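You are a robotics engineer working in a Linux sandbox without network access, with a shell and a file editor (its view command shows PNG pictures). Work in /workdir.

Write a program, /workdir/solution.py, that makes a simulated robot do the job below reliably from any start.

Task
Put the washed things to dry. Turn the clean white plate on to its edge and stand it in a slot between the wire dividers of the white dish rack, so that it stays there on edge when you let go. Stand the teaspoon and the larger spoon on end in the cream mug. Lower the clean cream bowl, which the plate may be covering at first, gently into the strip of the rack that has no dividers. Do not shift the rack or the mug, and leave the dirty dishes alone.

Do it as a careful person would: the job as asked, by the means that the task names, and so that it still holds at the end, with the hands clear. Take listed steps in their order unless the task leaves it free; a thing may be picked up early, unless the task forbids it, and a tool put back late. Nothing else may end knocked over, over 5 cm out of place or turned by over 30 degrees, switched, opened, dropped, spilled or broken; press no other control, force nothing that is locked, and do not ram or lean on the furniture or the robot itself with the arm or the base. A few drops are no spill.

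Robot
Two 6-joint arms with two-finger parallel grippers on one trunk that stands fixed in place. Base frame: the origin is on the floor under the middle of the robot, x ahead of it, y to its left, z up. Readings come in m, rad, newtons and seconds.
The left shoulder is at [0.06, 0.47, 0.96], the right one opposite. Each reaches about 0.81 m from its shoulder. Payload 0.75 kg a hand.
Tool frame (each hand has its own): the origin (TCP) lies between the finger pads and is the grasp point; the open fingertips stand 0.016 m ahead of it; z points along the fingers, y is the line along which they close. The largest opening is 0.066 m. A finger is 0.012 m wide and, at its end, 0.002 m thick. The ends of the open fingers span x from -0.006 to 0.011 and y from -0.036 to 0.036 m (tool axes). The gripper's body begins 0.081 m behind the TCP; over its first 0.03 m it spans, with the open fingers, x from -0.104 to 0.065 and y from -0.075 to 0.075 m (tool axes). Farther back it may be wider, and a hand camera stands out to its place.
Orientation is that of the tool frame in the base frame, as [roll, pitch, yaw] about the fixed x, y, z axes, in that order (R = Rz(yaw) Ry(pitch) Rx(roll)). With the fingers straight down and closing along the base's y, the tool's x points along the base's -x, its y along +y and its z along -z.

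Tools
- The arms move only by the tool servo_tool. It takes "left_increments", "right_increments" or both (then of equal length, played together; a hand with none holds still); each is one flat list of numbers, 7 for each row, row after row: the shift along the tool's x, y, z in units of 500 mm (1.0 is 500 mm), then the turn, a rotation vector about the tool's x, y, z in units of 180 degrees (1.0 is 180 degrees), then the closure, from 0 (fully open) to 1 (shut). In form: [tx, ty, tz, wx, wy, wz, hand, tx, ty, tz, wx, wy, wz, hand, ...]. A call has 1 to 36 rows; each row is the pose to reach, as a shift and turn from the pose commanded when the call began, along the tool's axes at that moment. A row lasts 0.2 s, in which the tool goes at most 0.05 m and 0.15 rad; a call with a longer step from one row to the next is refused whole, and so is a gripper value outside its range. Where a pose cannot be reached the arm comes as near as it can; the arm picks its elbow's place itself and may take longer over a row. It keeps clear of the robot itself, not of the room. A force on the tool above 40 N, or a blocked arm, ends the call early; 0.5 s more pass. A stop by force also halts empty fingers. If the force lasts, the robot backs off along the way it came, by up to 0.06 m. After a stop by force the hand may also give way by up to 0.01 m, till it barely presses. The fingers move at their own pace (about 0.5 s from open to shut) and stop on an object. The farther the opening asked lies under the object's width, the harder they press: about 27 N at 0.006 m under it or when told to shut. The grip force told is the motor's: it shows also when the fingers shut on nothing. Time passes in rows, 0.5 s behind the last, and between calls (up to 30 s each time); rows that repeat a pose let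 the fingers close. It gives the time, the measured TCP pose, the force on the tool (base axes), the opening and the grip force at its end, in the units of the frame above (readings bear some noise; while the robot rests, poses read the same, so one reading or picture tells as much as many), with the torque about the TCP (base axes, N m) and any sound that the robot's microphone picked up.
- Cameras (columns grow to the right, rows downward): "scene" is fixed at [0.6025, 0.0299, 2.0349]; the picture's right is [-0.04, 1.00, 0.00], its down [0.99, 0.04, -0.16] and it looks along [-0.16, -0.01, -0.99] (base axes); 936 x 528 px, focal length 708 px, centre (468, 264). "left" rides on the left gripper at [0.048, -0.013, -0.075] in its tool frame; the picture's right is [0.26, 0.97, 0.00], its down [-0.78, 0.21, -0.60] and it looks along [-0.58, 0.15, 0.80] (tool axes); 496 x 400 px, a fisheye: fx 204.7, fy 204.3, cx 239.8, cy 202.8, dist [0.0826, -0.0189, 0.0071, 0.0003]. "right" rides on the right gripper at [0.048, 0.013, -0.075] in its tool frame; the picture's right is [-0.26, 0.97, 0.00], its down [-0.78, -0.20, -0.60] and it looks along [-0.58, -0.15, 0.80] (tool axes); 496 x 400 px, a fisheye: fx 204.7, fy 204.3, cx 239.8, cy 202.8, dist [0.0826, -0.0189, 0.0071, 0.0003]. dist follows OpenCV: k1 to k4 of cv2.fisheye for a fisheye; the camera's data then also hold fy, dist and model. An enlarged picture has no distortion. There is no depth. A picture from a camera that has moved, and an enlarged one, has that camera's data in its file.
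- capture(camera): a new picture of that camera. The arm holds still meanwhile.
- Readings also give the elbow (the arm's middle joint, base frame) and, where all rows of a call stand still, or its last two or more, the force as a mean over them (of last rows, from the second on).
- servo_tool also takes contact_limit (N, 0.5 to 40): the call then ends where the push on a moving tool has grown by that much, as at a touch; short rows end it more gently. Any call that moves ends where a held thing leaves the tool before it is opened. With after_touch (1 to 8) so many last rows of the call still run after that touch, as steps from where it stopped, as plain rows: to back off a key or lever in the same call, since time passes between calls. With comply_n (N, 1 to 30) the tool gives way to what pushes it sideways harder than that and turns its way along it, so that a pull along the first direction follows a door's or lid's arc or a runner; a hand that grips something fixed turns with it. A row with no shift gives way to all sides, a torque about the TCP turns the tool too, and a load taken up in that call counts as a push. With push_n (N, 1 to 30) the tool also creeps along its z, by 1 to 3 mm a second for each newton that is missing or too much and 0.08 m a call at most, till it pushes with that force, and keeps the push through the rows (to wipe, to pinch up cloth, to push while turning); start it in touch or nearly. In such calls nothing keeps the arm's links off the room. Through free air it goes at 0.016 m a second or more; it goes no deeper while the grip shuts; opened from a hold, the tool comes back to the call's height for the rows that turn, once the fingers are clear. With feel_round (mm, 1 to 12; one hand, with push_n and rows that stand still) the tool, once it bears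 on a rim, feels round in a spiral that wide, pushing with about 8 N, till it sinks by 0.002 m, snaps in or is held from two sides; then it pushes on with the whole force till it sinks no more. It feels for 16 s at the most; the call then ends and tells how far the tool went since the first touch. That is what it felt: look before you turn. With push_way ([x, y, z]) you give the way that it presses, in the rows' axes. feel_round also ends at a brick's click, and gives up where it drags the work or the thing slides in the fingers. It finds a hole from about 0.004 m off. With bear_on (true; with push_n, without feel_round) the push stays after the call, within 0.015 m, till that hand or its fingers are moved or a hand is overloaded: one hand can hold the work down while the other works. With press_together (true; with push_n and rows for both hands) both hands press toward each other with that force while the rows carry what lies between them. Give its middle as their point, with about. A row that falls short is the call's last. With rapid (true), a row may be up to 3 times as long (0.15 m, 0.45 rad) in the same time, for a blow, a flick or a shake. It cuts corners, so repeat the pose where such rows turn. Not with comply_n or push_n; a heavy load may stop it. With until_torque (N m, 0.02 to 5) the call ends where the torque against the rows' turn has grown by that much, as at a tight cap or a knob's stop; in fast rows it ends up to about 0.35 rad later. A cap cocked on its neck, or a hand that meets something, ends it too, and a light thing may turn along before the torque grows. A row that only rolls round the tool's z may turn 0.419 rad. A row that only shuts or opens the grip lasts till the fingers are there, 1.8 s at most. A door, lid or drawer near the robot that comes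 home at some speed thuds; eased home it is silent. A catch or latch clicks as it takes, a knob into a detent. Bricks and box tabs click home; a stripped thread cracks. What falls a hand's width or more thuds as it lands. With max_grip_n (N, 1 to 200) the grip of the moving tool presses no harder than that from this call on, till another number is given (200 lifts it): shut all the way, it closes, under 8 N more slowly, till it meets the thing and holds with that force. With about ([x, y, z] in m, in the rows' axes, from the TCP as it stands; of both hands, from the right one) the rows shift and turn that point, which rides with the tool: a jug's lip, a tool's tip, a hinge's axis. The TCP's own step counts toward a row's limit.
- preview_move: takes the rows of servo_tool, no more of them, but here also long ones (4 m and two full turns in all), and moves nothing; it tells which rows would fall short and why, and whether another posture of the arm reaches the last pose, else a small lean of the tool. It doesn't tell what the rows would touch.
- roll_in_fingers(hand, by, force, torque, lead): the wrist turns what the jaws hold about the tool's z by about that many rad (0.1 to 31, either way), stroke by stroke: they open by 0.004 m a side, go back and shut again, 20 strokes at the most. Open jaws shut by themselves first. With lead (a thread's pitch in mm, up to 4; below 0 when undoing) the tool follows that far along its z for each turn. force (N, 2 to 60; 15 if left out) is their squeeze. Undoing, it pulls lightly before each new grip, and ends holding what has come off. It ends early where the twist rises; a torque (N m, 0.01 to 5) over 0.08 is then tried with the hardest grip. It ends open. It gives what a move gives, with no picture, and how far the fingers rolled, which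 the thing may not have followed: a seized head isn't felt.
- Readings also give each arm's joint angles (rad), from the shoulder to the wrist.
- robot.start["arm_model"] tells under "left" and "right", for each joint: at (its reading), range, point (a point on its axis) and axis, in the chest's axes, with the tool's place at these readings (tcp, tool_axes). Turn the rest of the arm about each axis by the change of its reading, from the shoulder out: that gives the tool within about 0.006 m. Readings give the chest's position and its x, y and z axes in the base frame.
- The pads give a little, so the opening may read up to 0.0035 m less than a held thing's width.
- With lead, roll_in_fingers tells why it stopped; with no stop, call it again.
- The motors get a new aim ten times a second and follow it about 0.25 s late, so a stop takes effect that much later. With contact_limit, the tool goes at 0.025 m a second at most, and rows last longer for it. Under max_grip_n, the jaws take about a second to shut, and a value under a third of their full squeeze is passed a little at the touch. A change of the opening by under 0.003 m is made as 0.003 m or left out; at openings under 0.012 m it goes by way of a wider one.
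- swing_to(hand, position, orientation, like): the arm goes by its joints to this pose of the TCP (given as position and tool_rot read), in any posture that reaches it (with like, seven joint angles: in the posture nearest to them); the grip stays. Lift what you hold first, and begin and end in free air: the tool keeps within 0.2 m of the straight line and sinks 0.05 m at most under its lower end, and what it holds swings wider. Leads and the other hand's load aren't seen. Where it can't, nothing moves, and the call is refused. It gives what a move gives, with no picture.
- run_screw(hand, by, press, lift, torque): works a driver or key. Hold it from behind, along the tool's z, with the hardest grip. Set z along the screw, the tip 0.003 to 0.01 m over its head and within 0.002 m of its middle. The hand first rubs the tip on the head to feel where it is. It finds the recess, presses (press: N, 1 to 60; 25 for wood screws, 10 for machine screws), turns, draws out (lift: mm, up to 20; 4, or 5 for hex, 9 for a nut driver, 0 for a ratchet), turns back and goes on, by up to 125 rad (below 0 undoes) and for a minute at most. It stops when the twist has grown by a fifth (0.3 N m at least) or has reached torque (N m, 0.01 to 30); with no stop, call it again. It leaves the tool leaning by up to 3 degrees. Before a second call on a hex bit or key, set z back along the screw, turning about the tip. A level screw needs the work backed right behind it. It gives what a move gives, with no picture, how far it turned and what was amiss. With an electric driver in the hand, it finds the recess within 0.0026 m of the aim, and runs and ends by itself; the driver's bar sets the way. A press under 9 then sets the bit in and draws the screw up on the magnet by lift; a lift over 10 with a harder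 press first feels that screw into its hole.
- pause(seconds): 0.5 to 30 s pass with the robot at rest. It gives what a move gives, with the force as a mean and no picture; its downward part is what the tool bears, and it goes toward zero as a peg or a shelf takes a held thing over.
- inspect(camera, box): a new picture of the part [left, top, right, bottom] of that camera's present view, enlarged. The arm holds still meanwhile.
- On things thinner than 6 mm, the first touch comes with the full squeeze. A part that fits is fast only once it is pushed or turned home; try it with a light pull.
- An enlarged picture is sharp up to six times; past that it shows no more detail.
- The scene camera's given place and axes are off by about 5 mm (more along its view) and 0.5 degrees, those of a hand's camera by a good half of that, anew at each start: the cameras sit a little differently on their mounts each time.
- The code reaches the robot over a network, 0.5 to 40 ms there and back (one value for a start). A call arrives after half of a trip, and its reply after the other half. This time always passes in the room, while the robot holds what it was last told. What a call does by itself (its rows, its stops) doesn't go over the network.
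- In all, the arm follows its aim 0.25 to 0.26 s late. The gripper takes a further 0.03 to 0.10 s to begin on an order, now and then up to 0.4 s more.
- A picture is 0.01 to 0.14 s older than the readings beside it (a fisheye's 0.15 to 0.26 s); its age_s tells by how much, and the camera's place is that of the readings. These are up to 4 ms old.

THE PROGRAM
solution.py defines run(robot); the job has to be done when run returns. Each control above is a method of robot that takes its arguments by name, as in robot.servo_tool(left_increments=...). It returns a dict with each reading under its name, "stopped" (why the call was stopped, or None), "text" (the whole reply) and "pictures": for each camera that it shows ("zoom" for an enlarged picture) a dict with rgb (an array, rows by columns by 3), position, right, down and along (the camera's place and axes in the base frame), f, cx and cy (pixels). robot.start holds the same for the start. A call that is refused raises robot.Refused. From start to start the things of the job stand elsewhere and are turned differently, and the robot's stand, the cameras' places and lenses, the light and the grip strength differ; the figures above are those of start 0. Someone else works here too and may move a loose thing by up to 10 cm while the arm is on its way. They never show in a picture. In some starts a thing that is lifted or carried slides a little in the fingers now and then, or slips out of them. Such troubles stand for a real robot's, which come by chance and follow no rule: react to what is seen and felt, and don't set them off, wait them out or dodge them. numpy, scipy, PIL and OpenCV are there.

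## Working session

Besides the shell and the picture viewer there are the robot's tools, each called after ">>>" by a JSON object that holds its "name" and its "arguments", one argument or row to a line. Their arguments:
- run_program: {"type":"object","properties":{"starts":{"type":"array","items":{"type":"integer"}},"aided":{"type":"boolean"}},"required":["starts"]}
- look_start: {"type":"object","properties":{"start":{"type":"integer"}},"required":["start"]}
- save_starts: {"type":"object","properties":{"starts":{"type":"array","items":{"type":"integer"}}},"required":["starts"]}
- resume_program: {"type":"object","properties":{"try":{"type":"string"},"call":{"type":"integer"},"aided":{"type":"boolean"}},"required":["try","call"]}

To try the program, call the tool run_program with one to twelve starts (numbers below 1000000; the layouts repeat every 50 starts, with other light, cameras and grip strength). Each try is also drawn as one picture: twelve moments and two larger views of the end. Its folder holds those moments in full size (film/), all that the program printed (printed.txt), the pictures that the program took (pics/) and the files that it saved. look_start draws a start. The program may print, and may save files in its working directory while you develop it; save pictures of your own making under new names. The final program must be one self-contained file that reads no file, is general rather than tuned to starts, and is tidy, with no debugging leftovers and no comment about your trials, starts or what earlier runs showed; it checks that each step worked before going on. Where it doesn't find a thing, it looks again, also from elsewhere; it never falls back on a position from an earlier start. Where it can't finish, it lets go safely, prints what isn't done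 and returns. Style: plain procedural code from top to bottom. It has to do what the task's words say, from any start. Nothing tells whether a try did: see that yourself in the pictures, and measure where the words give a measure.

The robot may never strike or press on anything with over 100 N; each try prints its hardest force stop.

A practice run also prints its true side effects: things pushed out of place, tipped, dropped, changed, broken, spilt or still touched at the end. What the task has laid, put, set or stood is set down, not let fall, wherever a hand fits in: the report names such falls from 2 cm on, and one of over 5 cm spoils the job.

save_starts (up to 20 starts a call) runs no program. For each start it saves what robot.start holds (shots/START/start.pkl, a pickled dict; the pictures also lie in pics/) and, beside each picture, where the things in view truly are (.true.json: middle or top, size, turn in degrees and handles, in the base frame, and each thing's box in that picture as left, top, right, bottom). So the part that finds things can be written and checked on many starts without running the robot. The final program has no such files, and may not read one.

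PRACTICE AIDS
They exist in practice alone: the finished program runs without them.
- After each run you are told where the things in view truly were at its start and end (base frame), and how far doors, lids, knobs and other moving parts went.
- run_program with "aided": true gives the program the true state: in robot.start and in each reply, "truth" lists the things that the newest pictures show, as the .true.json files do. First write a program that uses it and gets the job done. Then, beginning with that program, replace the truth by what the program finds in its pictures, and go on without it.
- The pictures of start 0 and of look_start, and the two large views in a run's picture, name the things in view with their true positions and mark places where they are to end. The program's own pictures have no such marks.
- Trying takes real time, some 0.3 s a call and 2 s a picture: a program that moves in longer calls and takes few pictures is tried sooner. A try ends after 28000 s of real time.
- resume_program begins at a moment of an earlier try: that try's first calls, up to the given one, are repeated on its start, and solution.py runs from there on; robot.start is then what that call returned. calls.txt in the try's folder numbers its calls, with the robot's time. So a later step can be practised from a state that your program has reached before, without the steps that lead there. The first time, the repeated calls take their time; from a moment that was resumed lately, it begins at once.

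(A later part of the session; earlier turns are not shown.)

```bash
cd /workdir && wc -l src/* && cat src/1_base.py src/0_shapes.py
```

```text
   90 src/0_shapes.py
  208 src/1_base.py
  151 src/2_plan.py
  138 src/2b_moves.py
  146 src/3_see.py
  202 src/4_find.py
  228 src/5_job.py
 1163 total
"""Puts the washed things to dry: plate on edge in the rack, spoons in the mug, bowl in the rack.

Things are found by fitting outlines to pictures. The rack's wires tell where a camera truly is,
which corrects the arm's readings. Grips, resting places and routes are searched for against a
model of the hand and of the things. Poses are 4 x 4 matrices, lengths metres, angles radians.
"""
from functools import cache, partial
from types import SimpleNamespace

import cv2
import numpy as np
from scipy.spatial.transform import Rotation

X, Y, Z = 0, 1, 2
DEG = np.pi / 180
COUNTER = 0.9
RANDOM = np.random.default_rng(0)


class Trouble(Exception):
    """A step did not work."""


# ---------------------------------------------------------------------------------- geometry

def shift(x=0.0, y=0.0, z=0.0):
    offset = np.stack(np.broadcast_arrays(x, y, z), -1)
    pose = np.tile(np.eye(4), offset.shape[:-1] + (1, 1))
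    pose[..., :3, 3] = offset
    return pose


def turn(axis, angle):
    i, j = (axis + 1) % 3, (axis + 2) % 3
    pose = np.tile(np.eye(4), np.shape(angle) + (1, 1))
    pose[..., i, i] = pose[..., j, j] = np.cos(angle)
    pose[..., j, i], pose[..., i, j] = np.sin(angle), -np.sin(angle)
    return pose


def nudge(pose, step):
    """The pose shifted by step[:3] and turned about its own origin by step[3:], in base axes."""
    spin = Rotation.from_rotvec(step[..., 3:]).as_matrix() @ pose[..., :3, :3]
    moved = shift(*(pose[..., :3, 3] + step[..., :3]).T)
    moved[..., :3, :3] = spin
    return moved


def difference(pose, other):
    """The step that nudges the other pose on to this one."""
    spin = Rotation.from_matrix(pose[:3, :3] @ other[:3, :3].T).as_rotvec()
    return np.r_[pose[:3, 3] - other[:3, 3], spin]


def carry(pose, points):
    return points @ pose[..., :3, :3].swapaxes(-1, -2) + pose[..., None, :3, 3]


def length(vectors):
    return np.linalg.norm(vectors, axis=-1)


def excess(value):
    return np.maximum(value, 0)


def search(cost, low, high, tries=600, rounds=40, size=40):
    """Differential evolution: the cheapest parameters between low and high, and their cost."""
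    pool = RANDOM.uniform(low, high, (tries, len(low)))
    pool[0] = (np.array(low) + high) / 2
    value = np.concatenate([cost(part.T) for part in np.array_split(pool, 1 + tries // 300)])
    keep = np.argsort(value)[:size]
    pool, value = pool[keep], value[keep]
    for _ in range(rounds):
        leaders = pool[RANDOM.choice(np.argsort(value)[:size // 5], size)]
        one, two = pool[RANDOM.integers(size, size=(2, size))]
        trial = pool + RANDOM.uniform(0.3, 0.9, (size, 1)) * (leaders - pool + one - two)
        trial = np.clip(trial, low, high)
        tried = cost(trial.T)
        better = tried < value
        pool[better], value[better] = trial[better], tried[better]
    return pool[value.argmin()], value.min()


# ---------------------------------------------------------------------------------- the arms

UPPER_ARM, ELBOW_OFFSET = np.hypot(0.06, 0.3), np.arctan2(0.06, 0.3)
FOREARM, HAND, WIDEST = 0.3, 0.1997, 0.066
LOWEST = np.array([-2.9, -1.6, 0.55, -2.9, 0.3, -2.9])
HIGHEST = np.array([2.9, 1.15, 3.0, 2.9, 2.08, 2.9])
# An arm's error is an offset for each joint and a shift of the shoulder.
NO_ERROR = np.zeros(9)
LIKELY_ERROR = np.r_[[0.5 * DEG] * 3, [2.2 * DEG] * 3, 0.01, 0.01, 0.004]

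# Balls (x, y, z, radius) that fill a finger, from its inner face, and the rest of the hand.
FINGER = np.array([(0, .0015, .0135, .0025), (.007, .0015, .0135, .0025), (.004, .004, .001, .007),
                   (.0045, .007, -.012, .01), (.004, .011, -.028, .014), (.004, .013, -.045, .018),
                   (.003, .014, -.065, .022)])
PALM = np.array([(x, y, -.093, .022) for x in (-.017, .014) for y in (-.056, -.028, 0, .028, .056)]
                + [(x, y, -.083, .01) for x in (-.026, 0, .023) for y in (-.068, .068)]
                + [(-.087, 0, -.117, .036), (-.05, 0, -.12, .03), (.052, -.013, -.08, .018),
                   (.052, .013, -.08, .018), (.045, 0, -.11, .025)]
                + [(0, 0, z, .04) for z in (-.13, -.165, -.2, -.235)])


def forward(arm, joints, error=NO_ERROR):
    """The forearm's frame at the elbow and the tool's pose for joint readings (..., 6)."""
    base, lift, bend, twist, pitch, roll = np.moveaxis(joints + error[:6], -1, 0)
    upper_arm = shift(*arm.shoulder + error[6:]) @ turn(Z, base) @ turn(Y, lift)
    elbow = upper_arm @ shift(0.06, 0, 0.3) @ turn(Y, bend)
    wrist = elbow @ shift(z=FOREARM) @ turn(Z, twist) @ turn(Y, pitch) @ turn(Z, roll)
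    return elbow, wrist @ shift(z=HAND)


def solve(arm, tool, error=NO_ERROR):
    """The joint readings for a tool pose. Out of reach, the elbow overshoots its limit."""
    wrist = tool[..., :3, 3] - HAND * tool[..., :3, 2]
    x, y, z = np.moveaxis(wrist - arm.shoulder - error[6:], -1, 0)
    span = (x * x + y * y + z * z - UPPER_ARM ** 2 - FOREARM ** 2) / (2 * UPPER_ARM * FOREARM)
    fold = np.arccos(np.clip(span, -1, 1))
    base, bend = np.arctan2(y, x), fold + ELBOW_OFFSET
    lift = np.arctan2(np.hypot(x, y), z) - ELBOW_OFFSET
    lift = lift - np.arctan2(FOREARM * np.sin(fold), UPPER_ARM + FOREARM * np.cos(fold))
    rest = turn(Y, -lift - bend) @ turn(Z, -base) @ tool
    twist = np.arctan2(rest[..., 1, 2], rest[..., 0, 2])
    pitch = np.arccos(np.clip(rest[..., 2, 2], -1, 1))
    roll = np.arctan2(rest[..., 2, 1], -rest[..., 2, 0])
    return np.stack([base, lift, bend - excess(span - 1), twist, pitch, roll], -1) - error[:6]


def hand_balls(opening):
    finger = FINGER + [0, opening / 2, 0, 0]
    return np.vstack([finger, finger * [1, -1, 1, 1], PALM])


def take_reading(arm, reply):
    arm.read = shift(*reply[arm.side + "_position"])
    arm.read[:3, :3] = Rotation.from_euler("xyz", reply[arm.side + "_tool_rot"]).as_matrix()
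    arm.width, arm.support = reply[arm.side + "_gripper_width"], reply[arm.side + "_wrist_force"][Z]


def true_pose(arm):
    return forward(arm, solve(arm, arm.read), arm.error)[1]


def learn_error(arm, hand):
    """Changes the arm's error in the likeliest way that explains a sighting of the hand."""
    joints, believed = solve(arm, arm.read), true_pose(arm)
    slope = np.array([difference(forward(arm, joints, arm.error + probe)[1], believed)
                      for probe in 0.01 * np.diag(LIKELY_ERROR)]).T / 0.01
    arm.error = arm.error + LIKELY_ERROR * (np.linalg.pinv(slope) @ difference(hand, believed))


def follow(arm, poses):
    """Commands these tool poses one after the other."""
    for first in range(0, len(poses), 18):
        part = poses[first:first + 18]
        rows = np.linalg.inv(arm.aim) @ part
        rows = np.c_[rows[:, :3, 3] / 0.5, Rotation.from_matrix(rows[:, :3, :3]).as_rotvec() / np.pi,
                     np.full(len(part), 1 - arm.opening / WIDEST)]
        try:
            reply = arm.robot.servo_tool(**{arm.side + "_increments": rows.ravel().tolist()})
        except arm.robot.Refused as refusal:
            raise Trouble(f"a move of the {arm.side} arm was refused: {refusal}") from refusal
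        take_reading(arm, reply)
        arm.aim = part[-1]
        if reply["stopped"] or "out of reach" in reply["text"]:
            arm.aim = arm.read
            raise Trouble(f"the {arm.side} arm {reply['stopped'] or 'fell short'}")


def joints_for(arm, pose):
    """The joint readings that bring the hand to a true pose, or as near to it as is safe."""
    return np.clip(solve(arm, pose, arm.error), LOWEST - 0.1, HIGHEST + 0.1)


def stepped(start, step, stride):
    count = int(max(length(step[:3]) / stride, length(step[3:]) / 0.08)) + 1
    return nudge(start, np.outer(np.arange(1, count + 1) / count, step))


def slide(arm, goal, stride=0.02):
    """Moves straight to a true pose. The soft arm trails its command, so it goes by the reading."""
    follow(arm, stepped(arm.aim, difference(forward(arm, joints_for(arm, goal))[1], arm.read), stride))


def creep(arm, way, stride, touch=0):
    """Feels its way through true poses, stride millimetres at a time, till they end or it is held up.

    Friction alone can stall the arm for some steps, so only on the last millimetres, where a touch
    is expected, does it stop at the first sign of one. Once held up, it stops pressing.
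    """
    legs = zip([true_pose(arm), *way], way)
    path = np.vstack([stepped(start, difference(end, start), 0.001) for start, end in legs])
    done = stalls = 0
    while done < len(path) - 2:
        support = arm.support
        slide(arm, path[min(done + stride, len(path) - 1)])
        nearest = length(path[:, :3, 3] - true_pose(arm)[:3, 3]).argmin()
        done, stalls = max(done, nearest), stalls + 1 if nearest < done + stride / 3 else 0
        touches = len(path) - done < touch and (stalls > 1 or arm.support > support + 8)
        if touches or stalls > 6 or arm.support > 20:
            return follow(arm, stepped(arm.aim, difference(arm.read, arm.aim), 0.02))


def set_grip(arm, opening):
    arm.opening = opening
    follow(arm, np.array([arm.aim] * 3))


# ---------------------------------------------------------------------------------- the things
# Frames: the rack's and the mug's lie on the counter under their middles, x toward the dividers or
# the handle. The plate's and the bowl's lie in the middle of the rim, z out of the hollow. A
# spoon's lies on the counter under its middle, x toward its bowl.

def strokes(corners, spacing):
    """A line through corners, cut into short strokes (count, 2, 3)."""
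    corners = np.array(corners, float)
    run = np.r_[0, length(np.diff(corners, axis=0)).cumsum()]
    cuts = np.linspace(0, run[-1], int(run[-1] / spacing) + 2)
    points = np.stack([np.interp(cuts, run, column) for column in corners.T], -1)
    return np.stack([points[:-1], points[1:]], 1)


def ring(radius, z, count):
    angle = np.linspace(0, 2 * np.pi, count + 1)
    points = np.c_[radius * np.cos(angle), radius * np.sin(angle), np.full(count + 1, z)]
    return np.stack([points[:-1], points[1:]], 1)


def rack_wires():
    wires = []
    for a, b, z in ((.157, .207, .122), (.1553, .2052, .073), (.1518, .2017, .022)):
        for side in (-1, 1):
            wires += [strokes([(side * a, -.18, z), (side * a, .18, z)], .03),
                      strokes([(-.13, side * b, z), (.13, side * b, z)], .02)]
    wires += [strokes([(a, -.19, .0184), (a, .19, .0184)], .05) for a in (-.088, -.003, .099)]
    for b in np.r_[-.175, -.145, DIVIDERS]:
        wires.append(strokes([(-.135, b, .0214), (.135, b, .0214)], .05))
        wires += [strokes([(side * .1506, b, .035), (side * .1566, b, .115)], .05) for side in (-1, 1)]
    for b in DIVIDERS:
        wires.append(strokes([(.015, b - .0045, .096), (.081, b - .0045, .096)], .025))
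        wires += [strokes([(a, b - .0003, .03), (a, b - .0027, .075)], .05) for a in (-.003, .099)]
    return np.vstack(wires)


def spoon_outline(scale):
    """The edges of a spoon's handle and of its bowl."""
    along, height, half_width = SPOON_SHAPE.T * scale
    sides = [np.c_[along, side * half_width, height] for side in (1, -1)]
    neck = half_width[1:].argmin() + 1
    handle = np.vstack([sides[0][neck::-1], sides[1][:neck + 1]])
    bowl = np.vstack([sides[0][neck + 1:], sides[1][:neck:-1]])
    return [strokes(handle, 0.005 * scale), strokes(bowl, 0.004 * scale)]


def spoon_probes(scale):
    """Points left of, on and right of a spoon's handle, and inside, near and round its bowl's rim."""
    along, height, half_width = SPOON_SHAPE.T * scale
    places = np.linspace(along[1], along[6], 24)
    handle = [np.c_[places, share * np.interp(places, along, half_width) + gap, np.interp(places, along, height)]
              for share, gap in ((-1, -0.005), (-0.5, 0), (0.5, 0), (1, 0.005))]
    bowl = [ring(1, 1, 24)[:, 0] * (scale * np.array([0.029 * share, 0.019 * share, 0.012]) + [gap, gap, 0])
            + [0.065 * scale, 0, 0] for share, gap in ((0.45, 0), (0.85, 0), (1, 0.004))]
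    return np.array(handle + bowl)


DIVIDERS, DIVIDER_LEAN = -0.095 + 0.03 * np.arange(10), 3.2 * DEG
RACK_FEET = np.array([(a, b, 0) for a in (-0.125, 0.125) for b in (-0.175, 0.175)])
# Place along the large spoon, height over the counter and half width.
SPOON_SHAPE = np.array([(-94.5, 2, 2.5), (-90.5, 2, 5), (-80, 2.5, 5.4), (-55, 4, 5.4), (-30, 8, 4.4),
                        (0, 13, 3.1), (27, 16, 2.3), (35, 14, 3.5), (40, 14, 11), (50, 13, 17.3),
                        (60, 12.5, 19.3), (70, 12, 18.7), (80, 11.5, 15.8), (90, 11, 9.3),
                        (94.5, 11, 3.5)]) / 1000
SPOON_SCALE = {"teaspoon": 0.74, "spoon": 1.0}
OUTLINES = {"rack": [rack_wires()],
            "plate": [ring(0.0995, -0.001, 90)],
            "bowl": [ring(0.0748, -0.002, 72)],
            "mug": [np.vstack([ring(0.0394, 0.094, 40), ring(0.0356, 0.094, 40)])],
            "teaspoon": spoon_outline(SPOON_SCALE["teaspoon"]),
            "spoon": spoon_outline(SPOON_SCALE["spoon"])}
MUG_HANDLE = np.vstack([strokes([(.045, y, .083), (.055, y, .082), (.066, y, .072), (.071, y, .055),
                                 (.066, y, .04)], 0.003) for y in (-0.007, 0.007)])
PROBES = {name: spoon_probes(scale) for name, scale in SPOON_SCALE.items()}


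def filling(*rings):
    """Balls (x, y, z, radius) that stand for a round thing, from rings (radius, z, count, thickness)."""
    return np.vstack([np.c_[ring(r, z, count)[:, 0], np.full(count, size)] for r, z, count, size in rings])


BALLS = {"plate": filling((.096, -.003, 24, .004), (.06, -.015, 8, .005)),
         "bowl": filling((.071, -.004, 20, .004), (.058, -.03, 12, .007), (.03, -.06, 6, .006)),
         "mug": filling((.036, .002, 12, .004), (.036, .092, 12, .004)),
         "rack": np.array([(a, b, z, .003) for a in np.linspace(-.16, .16, 5) for b in np.linspace(-.21, .21, 5)
                           for z in (.015, .125)]),
         **{name: scale * np.insert(SPOON_SHAPE[[0, 3, 5, 7, 10, 13]], 1, 0, axis=1)
            for name, scale in SPOON_SCALE.items()}}
```

```bash
cd /workdir && cat src/2_plan.py src/2b_moves.py
```

```text
# ---------------------------------------------------------------------------------- planning

def solid(one, two):
    """Distance to the body that lies inside two surfaces which meet at right angles."""
    return np.hypot(excess(one), excess(two)) + np.minimum(np.maximum(one, two), 0)


def distance_to(name, x, y, z):
    """Distance from points, given in a thing's own frame, to that thing."""
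    if name == "rack":
        outline = solid(abs(x) - 0.135, abs(y) - 0.185) - 0.02
        dividers = solid(solid(abs(x - 0.048) - 0.053, abs(y - 0.04) - 0.137), z - 0.099)
        return np.minimum(solid(abs(outline) - 0.005, z - 0.125), dividers)
    if name == "mug":
        handle = solid(solid(abs(x - 0.058) - 0.02, abs(y) - 0.007), z - 0.088)
        return np.minimum(solid(abs(np.hypot(x, y) - 0.037) - 0.002, z - 0.095), handle)
    if name == "plate":
        return solid(np.hypot(x, y) - 0.1, abs(z + 0.01) - 0.01)
    if name == "bowl":
        return solid(np.hypot(x, y) - 0.075 - 0.3 * np.minimum(z, 0), abs(z + 0.034) - 0.034)
    along, height, half_width = SPOON_SHAPE.T * SPOON_SCALE[name]
    flat = solid(abs(x) - along[-1], abs(y) - np.interp(x, along, half_width))
    return solid(flat, abs(z - np.interp(x, along, height)) - 0.002)


def clearance(world, arm, points, skip):
    """Distance from points to the nearest thing, the other arm or the unexamined surroundings."""
    x, y, z = np.moveaxis(points, -1, 0)
    gap = solid(0.55 - x, COUNTER + 0.6 - z)
    if "room" not in skip:
        gap = np.minimum(gap, solid(np.minimum(world.left_limit - y, world.middle[X] + 0.3 - x), z - COUNTER - 0.28))
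    if "counter" not in skip:
        gap = np.minimum(gap, z - COUNTER)
    for name, pose in world.things.items():
        if name not in skip and name != arm.holds:
            local = carry(np.linalg.inv(pose), points)
            gap = np.minimum(gap, distance_to(name, *np.moveaxis(local, -1, 0)))
    for other in world.arms:
        column = np.hypot(x - other.shoulder[X], y - other.shoulder[Y]) - 0.05
        gap = np.minimum(gap, solid(column, z - other.shoulder[Z] - 0.03))
        if other is not arm:
            elbow = forward(other, solve(other, other.read))[0]
            for centre, radius in ((other.read @ shift(z=-0.11), 0.14), (elbow @ shift(z=0.22), 0.1),
                                   (elbow @ shift(z=0.05), 0.1)):
                gap = np.minimum(gap, length(points - centre[:3, 3]) - radius)
    return gap


def crowding(world, arm, tool, balls, margin, skip=()):
    """How far balls that ride on the tool come inside the margin round things. Near misses count more."""
    gap = (clearance(world, arm, carry(tool, balls[:, :3]), skip) - balls[:, 3]).min(-1)
    return excess(margin - gap) + 3 * excess(margin / 3 - gap)


def strain(world, arm, joints):
    """How far joint angles pass their limits or bring the forearm near things, in about metres."""
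    forearm = np.array([(0, 0, z, 0.045) for z in (0.1, 0.17, 0.24)])
    beyond = (excess(LOWEST - joints) + excess(joints - HIGHEST)).sum(-1)
    lift, bend = joints[..., 1], joints[..., 2]
    ahead = UPPER_ARM * np.sin(lift + ELBOW_OFFSET) + FOREARM * np.sin(lift + bend)
    overhead = 2 * excess(0.12 - ahead)  # With the wrist over the shoulder, the arm can turn inside out.
    return 0.15 * beyond + overhead + crowding(world, arm, forward(arm, joints, arm.error)[0], forearm, 0.02)


def posture_cost(world, arm, poses):
    """The cost of going straight through tool poses (steps, candidates, 4, 4)."""
    joints = solve(arm, np.array(poses), arm.error)
    jumps = excess(abs(np.diff(joints, axis=0)) - 0.7).sum((0, -1))
    effort = abs(joints[0] - solve(arm, arm.aim)).sum(-1)
    stretch = excess(1 - joints[..., 2]).max(0)  # A straight elbow turns friction into false force.
    return strain(world, arm, joints).max(0) + 0.02 * jumps + 0.0002 * effort + 0.08 * stretch ** 2


def outer_balls(arm):
    """The balls of the hand as it is, and of what it holds."""
    balls = hand_balls(max(arm.opening, arm.width))
    if not arm.holds:
        return balls
    load = BALLS[arm.holds]
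    return np.vstack([balls, np.c_[carry(arm.grip, load[:, :3]), load[:, 3]]])


def plan_route(world, arm, goal):
    """Joint angles along a route to a true pose. It comes near to things only toward its ends."""
    ends = np.array([solve(arm, arm.aim), joints_for(arm, goal)])
    balls, marks = outer_balls(arm), np.linspace(0, 1, 36)

    def route(bends, shares):
        waves = np.sin(shares[:, None] * np.pi * [1, 2])
        return ends[0] + shares[:, None] * (ends[1] - ends[0]) + waves @ bends.T.reshape(-1, 2, 6)

    def hazards(bends, margin):
        joints = route(bends, marks)
        tool = forward(arm, joints, arm.error)[1]
        near = crowding(world, arm, tool, balls, margin)
        return near + strain(world, arm, joints) + load_strain(arm.holds, arm.grip, tool)

    def cost(bends):
        return (hazards(bends, 0.045) ** 2).mean(-1) ** 0.5 + 0.002 * length(bends.T)

    def is_clear(bends, margin, stretch):
        found = hazards(bends, margin)[0]
        return np.all(found < np.maximum(found[0] * (marks < stretch), found[-1] * (marks > 1 - stretch)) + 0.003)

    best = np.zeros(12)
    for reach in (0.4, 0.8, 1.2):
        if is_clear(best, 0.03, 0.3):
            break
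        limit = reach * np.r_[np.ones(6), np.full(6, 0.5)]
        best = min(best, search(cost, -limit, limit, 300, 50)[0], key=cost)
    if not is_clear(best, 0.008, 0.8):
        raise Trouble(f"the {arm.side} arm found no clear route")
    return route(best, np.linspace(0, 1, 400))[0]


def travel(world, arm, goal):
    """Goes through free air to a true pose, more slowly with a load."""
    joints = plan_route(world, arm, goal)
    poses = forward(arm, joints)[1]
    rows = np.maximum(length(np.diff(poses[:, :3, 3], axis=0)) / 0.04,
                      abs(np.diff(joints, axis=0)).sum(-1) / 0.14).cumsum() / (0.7 if arm.holds else 1)
    marks = np.linspace(0, rows[-1], int(rows[-1]) + 2)[1:]
    follow(arm, poses[np.r_[np.searchsorted(rows, marks[:-1]) + 1, -1, -1]])


def load_strain(name, grip, tool):
    """A plate twists between the pads unless it hangs under them; a bowl is kept upright."""
    if name == "plate":
        lever = tool[..., Z, X] * grip[..., Z, 3] - tool[..., Z, Z] * grip[..., X, 3]
        return excess(abs(lever) - 0.028)
    if name == "bowl":
        return 0.2 * excess(np.cos(20 * DEG) - (tool @ grip)[..., Z, Z])
    return np.zeros(tool.shape[:-2])


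def look_over(world, arm, target, distance=0.36, slant=(0.0, 0.0)):
    """Brings the hand's camera over a point, as near to the given slant as the arm can reach."""
    def pose(ahead, aside, back):
        facing = turn(X, aside) @ turn(Y, np.pi - ahead)
        return shift(*target) @ facing @ shift(-arm.mount[X, 3], 0, -arm.mount[Z, 3] - back)

    def cost(choice):
        ahead, aside, back = choice
        tool = pose(*choice)
        wish = np.hypot(ahead - slant[0], aside - slant[1]) + 4 * abs(back - distance)
        near = crowding(world, arm, tool, outer_balls(arm), 0.05)
        return posture_cost(world, arm, [tool]) + near + 0.005 * wish

    travel(world, arm, pose(*search(cost, [-0.3, -1.25, 0.2], [1.1, 1.25, 0.75], 600, 30)[0]))


# The ranges from which a grip (place, tilt, lean, give) and a resting place (place, spin, roll,
# drop) are chosen. The sign of one more number chooses between two ways round.
GRIP_RANGE = {"plate": [(-4, 4), (19.4 * DEG, 19.4 * DEG), (-10 * DEG, 10 * DEG), (0, 28 * DEG)],
              "bowl": [(-4, 4), (13 * DEG, 17 * DEG), (-30 * DEG, 30 * DEG), (0, 0)],
              "teaspoon": [(-0.04, 0.012), (-30 * DEG, 30 * DEG), (-35 * DEG, 45 * DEG), (-0.4, 0.4)],
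              "spoon": [(-0.05, 0.018), (-30 * DEG, 30 * DEG), (-25 * DEG, 45 * DEG), (-0.3, 0.3)]}
REST_RANGE = {"plate": [(-0.49, 8.49), (-4, 4), (0, 12 * DEG), (0, 0)],
              "bowl": [(-0.49, 7.49), (-4, 4), (0, 0), (0, 0)],
              "teaspoon": [(10 * DEG, 34 * DEG), (-4, 4), (-50 * DEG, 50 * DEG), (0, 0.03)],
              "spoon": [(10 * DEG, 24 * DEG), (-4, 4), (-50 * DEG, 50 * DEG), (0, 0.03)]}
# Along the strip, the bowl has most room before the first divider, and else midway between two.
BOWL_SPOTS = np.r_[-0.12, DIVIDERS[:7] + 0.012]
EASY_SPOON_GRIP = (-0.033, 0, 8 * DEG, 0, -1)
OPENING = {"plate": 0.036, "bowl": 0.036, "teaspoon": 0.022, "spoon": 0.027}


def grip_on(name, choice, shut=True):
    """The tool's pose in a thing's frame. As the fingers shut, the thing may give by an angle."""
    place, tilt, lean, give, side = choice
    give = 0 if shut else give
    facing = turn(Z, np.where(side < 0, 0, np.pi))
    if name in SPOON_SCALE:
        dip = 0.016 * np.cos(lean) + 0.006 * abs(np.sin(lean)) + 0.01 * abs(np.sin(tilt))
        return shift(place) @ turn(Z, give) @ turn(X, tilt) @ shift(z=dip) @ turn(Y, np.pi - lean) @ facing
    if name == "plate":
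        rim = shift(-0.094, 0, -0.005) @ turn(Y, np.pi / 2 + tilt + give)
    else:
        rim = shift(-0.0715, 0, -0.007) @ turn(Y, np.pi - tilt)
    return turn(Z, place) @ rim @ turn(X, lean) @ turn(Z, np.pi / 2) @ facing


def way_to_grip(name, pose, choice):
    """Tool poses before the thing, nearly on it, on it, a little over it and well over it."""
    tool = pose @ grip_on(name, choice, shut=False)
    before = tool @ shift(z=-0.07 if name == "plate" else -0.1)
    return np.array([before, tool @ shift(z=-0.03), tool, shift(z=0.04) @ tool, shift(z=0.085) @ tool])


def on_end(name, lean, roll):
    """A spoon's pose as it stands on the tip of its bowl and leans toward x."""
    tip, height, _ = SPOON_SHAPE[-1] * SPOON_SCALE[name]
    return turn(Y, lean + np.pi / 2) @ turn(X, roll + np.pi) @ shift(-tip, 0, -height)


def way_to_rest(world, name, choice):
    """The thing's poses over its resting place, on the way in and at rest."""
    place, spin, roll, drop, side = choice
    if name == "plate":  # The rim enters in the middle of the slot, then makes room for the foot.
        slot = world.things["rack"] @ shift(0.044, DIVIDERS[0] + 0.015 + 0.03 * np.round(place), 0.024)
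        slot = slot @ turn(X, DIVIDER_LEAN) @ turn(Z, np.where(side < 0, 0, np.pi))
        standing = shift(z=0.1) @ turn(X, -np.pi / 2) @ turn(Z, spin)
        return np.array([slot @ shift(0, aside, up) @ turn(X, -share * roll) @ standing
                         for aside, up, share in ((0, 0.088, 1), (0.001, 0.062, 0.8), (0.008, 0.025, 0), (0.009, 0, 0))])
    if name == "bowl":  # Tipped a little, its rim is under the rack's top wire before it fills the strip.
        spot = world.things["rack"] @ shift(0, BOWL_SPOTS[np.round(place).astype(int)], 0.092)
        return np.array([spot @ shift(across, 0, up) @ turn(Y, -tip * DEG) @ turn(Z, spin) for across, up, tip in
                         ((-0.074, 0.115, 12), (-0.075, 0.044, 12), (-0.0795, 0.031, 8), (-0.079, 0.016, 0), (-0.079, 0, 0))])
    mug = shift(*world.things["mug"][:3, 3]) @ turn(Z, spin)
    return np.array([mug @ shift(ahead * np.tan(place), 0, up) @ on_end(name, place, roll)
                     for ahead, up in ((-0.015, 0.125), (-0.02, 0.07), (drop - 0.035, drop + 0.012))])


def grip_cost(world, arm, name, pose, choice):
    place, tilt, lean, give, _ = choice
    way = way_to_grip(name, pose, choice)
    balls = hand_balls(OPENING[name])
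    tips = balls[:, Z] > -0.02
    near = np.maximum(crowding(world, arm, way, balls[tips], 0.012, (name, "counter")),
                      crowding(world, arm, way, balls[~tips], 0.022, (name,)))
    cost = near.max(0) + 0.2 * near.mean(0) + posture_cost(world, arm, way) + 0.004 * lean ** 2 + 0.02 * abs(give)
    if name in SPOON_SCALE:  # Tilted fingertips meet over the counter, and may miss a low handle.
        height = np.interp(place, *SPOON_SHAPE.T[:2] * SPOON_SCALE[name])
        cost += 0.01 * tilt ** 2 + 2 * excess(0.0045 + 0.012 * abs(np.sin(tilt)) - height)
        held = way[2] @ np.linalg.inv(grip_on(name, choice))
        cost += crowding(world, arm, held, BALLS[name], 0, (name, "counter"))
    return cost


def rest_cost(world, arm, name, grip, choice):
    """The grip is the thing's pose in the tool's frame."""
    place, _, roll, drop, _ = choice
    way = way_to_rest(world, name, choice)
    tools = way @ np.linalg.inv(grip)
    tools = np.concatenate([shift(z=0.03) @ tools[:1], tools, tools[-1:] @ shift(z=-0.07)])
    near = crowding(world, arm, tools, hand_balls(OPENING[name]), 0.018, (name,))
    load = crowding(world, arm, way, BALLS[name], 0.03, (name, "rack", "mug", "counter", *SPOON_SCALE))
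    cost = near.max(0) + 0.2 * near.mean(0) + load.max(0) + load_strain(name, grip, tools).max(0)
    if name == "plate":  # The bowl will need a spot within reach, well away from the plate.
        spots = carry(world.things["rack"], shift(-0.079, BOWL_SPOTS)[:, :3, 3])
        aside = abs(carry(np.linalg.inv(way[-1]), spots)[..., Z])
        cost += 0.3 * (excess(length(spots - arm.shoulder) - 0.58) + excess(0.15 - aside)).min(-1)
        cost += 0.01 * roll + 0.003 * (abs(place - 4) > 3.5)
    if name == "bowl":
        cost += 0.004 * (place > 0.5)
    return cost + 0.15 * drop + excess(drop - 0.01) + posture_cost(world, arm, tools)


def spot_cost(world, spot):
    """A spoon is laid only on bare counter, no farther out than the rack and the mug stand."""
    patch = carry(spot, np.array([(x, y, 0) for x in np.linspace(-0.09, 0.09, 7) for y in (-0.02, 0.02)]))
    bare = np.median([sample(view.roomy, pixels_of(view, patch.reshape(-1, 14, 3))) for view in world.survey], 0)
    beyond = excess(world.middle[X] - 0.13 - patch[..., X]) + excess(patch[..., X] - world.things["mug"][X, 3] - 0.03)
    return 0.2 * excess(0.5 - bare).max(-1).reshape(spot.shape[:-2]) + beyond.max(-1)


def choose(cost, *ranges):
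    """The best of a few searches, and its cost."""
    low, high = np.vstack([[*part, (-1, 1)] for part in ranges]).T
    return min((search(cost, low, high, 1500, 60) for _ in range(4)), key=lambda found: found[1])


def plan_grip(world, arm, name, may_detour):
    """A grip from which a thing can be put in its place. A spoon that lies too cramped for that
    gets some other grip, and a roomier spot to be laid on first."""
    pose = world.things[name]

    def direct_cost(choice):
        grip = np.linalg.inv(grip_on(name, choice[:5]))
        return grip_cost(world, arm, name, pose, choice[:5]) + rest_cost(world, arm, name, grip, choice[5:])

    def spot_for(choice):
        return shift(choice[5], choice[6]) @ pose @ turn(Z, choice[7])

    def detour_cost(choice):
        spot = spot_for(choice)
        grips = ((pose, choice[:5]), (spot, choice[:5]), (spot, EASY_SPOON_GRIP))
        return 0.003 + spot_cost(world, spot) + sum(grip_cost(world, arm, name, *grip) for grip in grips)

    (choice, cost), spot = choose(direct_cost, GRIP_RANGE[name], REST_RANGE[name]), None
    if may_detour and name in SPOON_SCALE and cost > 0.007:
        detour, price = choose(detour_cost, GRIP_RANGE[name], [(-0.2, 0.2), (-0.25, 0.25), (-2, 2)])
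        if price < cost:
            choice, cost, spot = detour, price, spot_for(detour)
    if cost > 0.1:
        raise Trouble(f"there is no room to take the {name}")
    return choice[:5], spot
```

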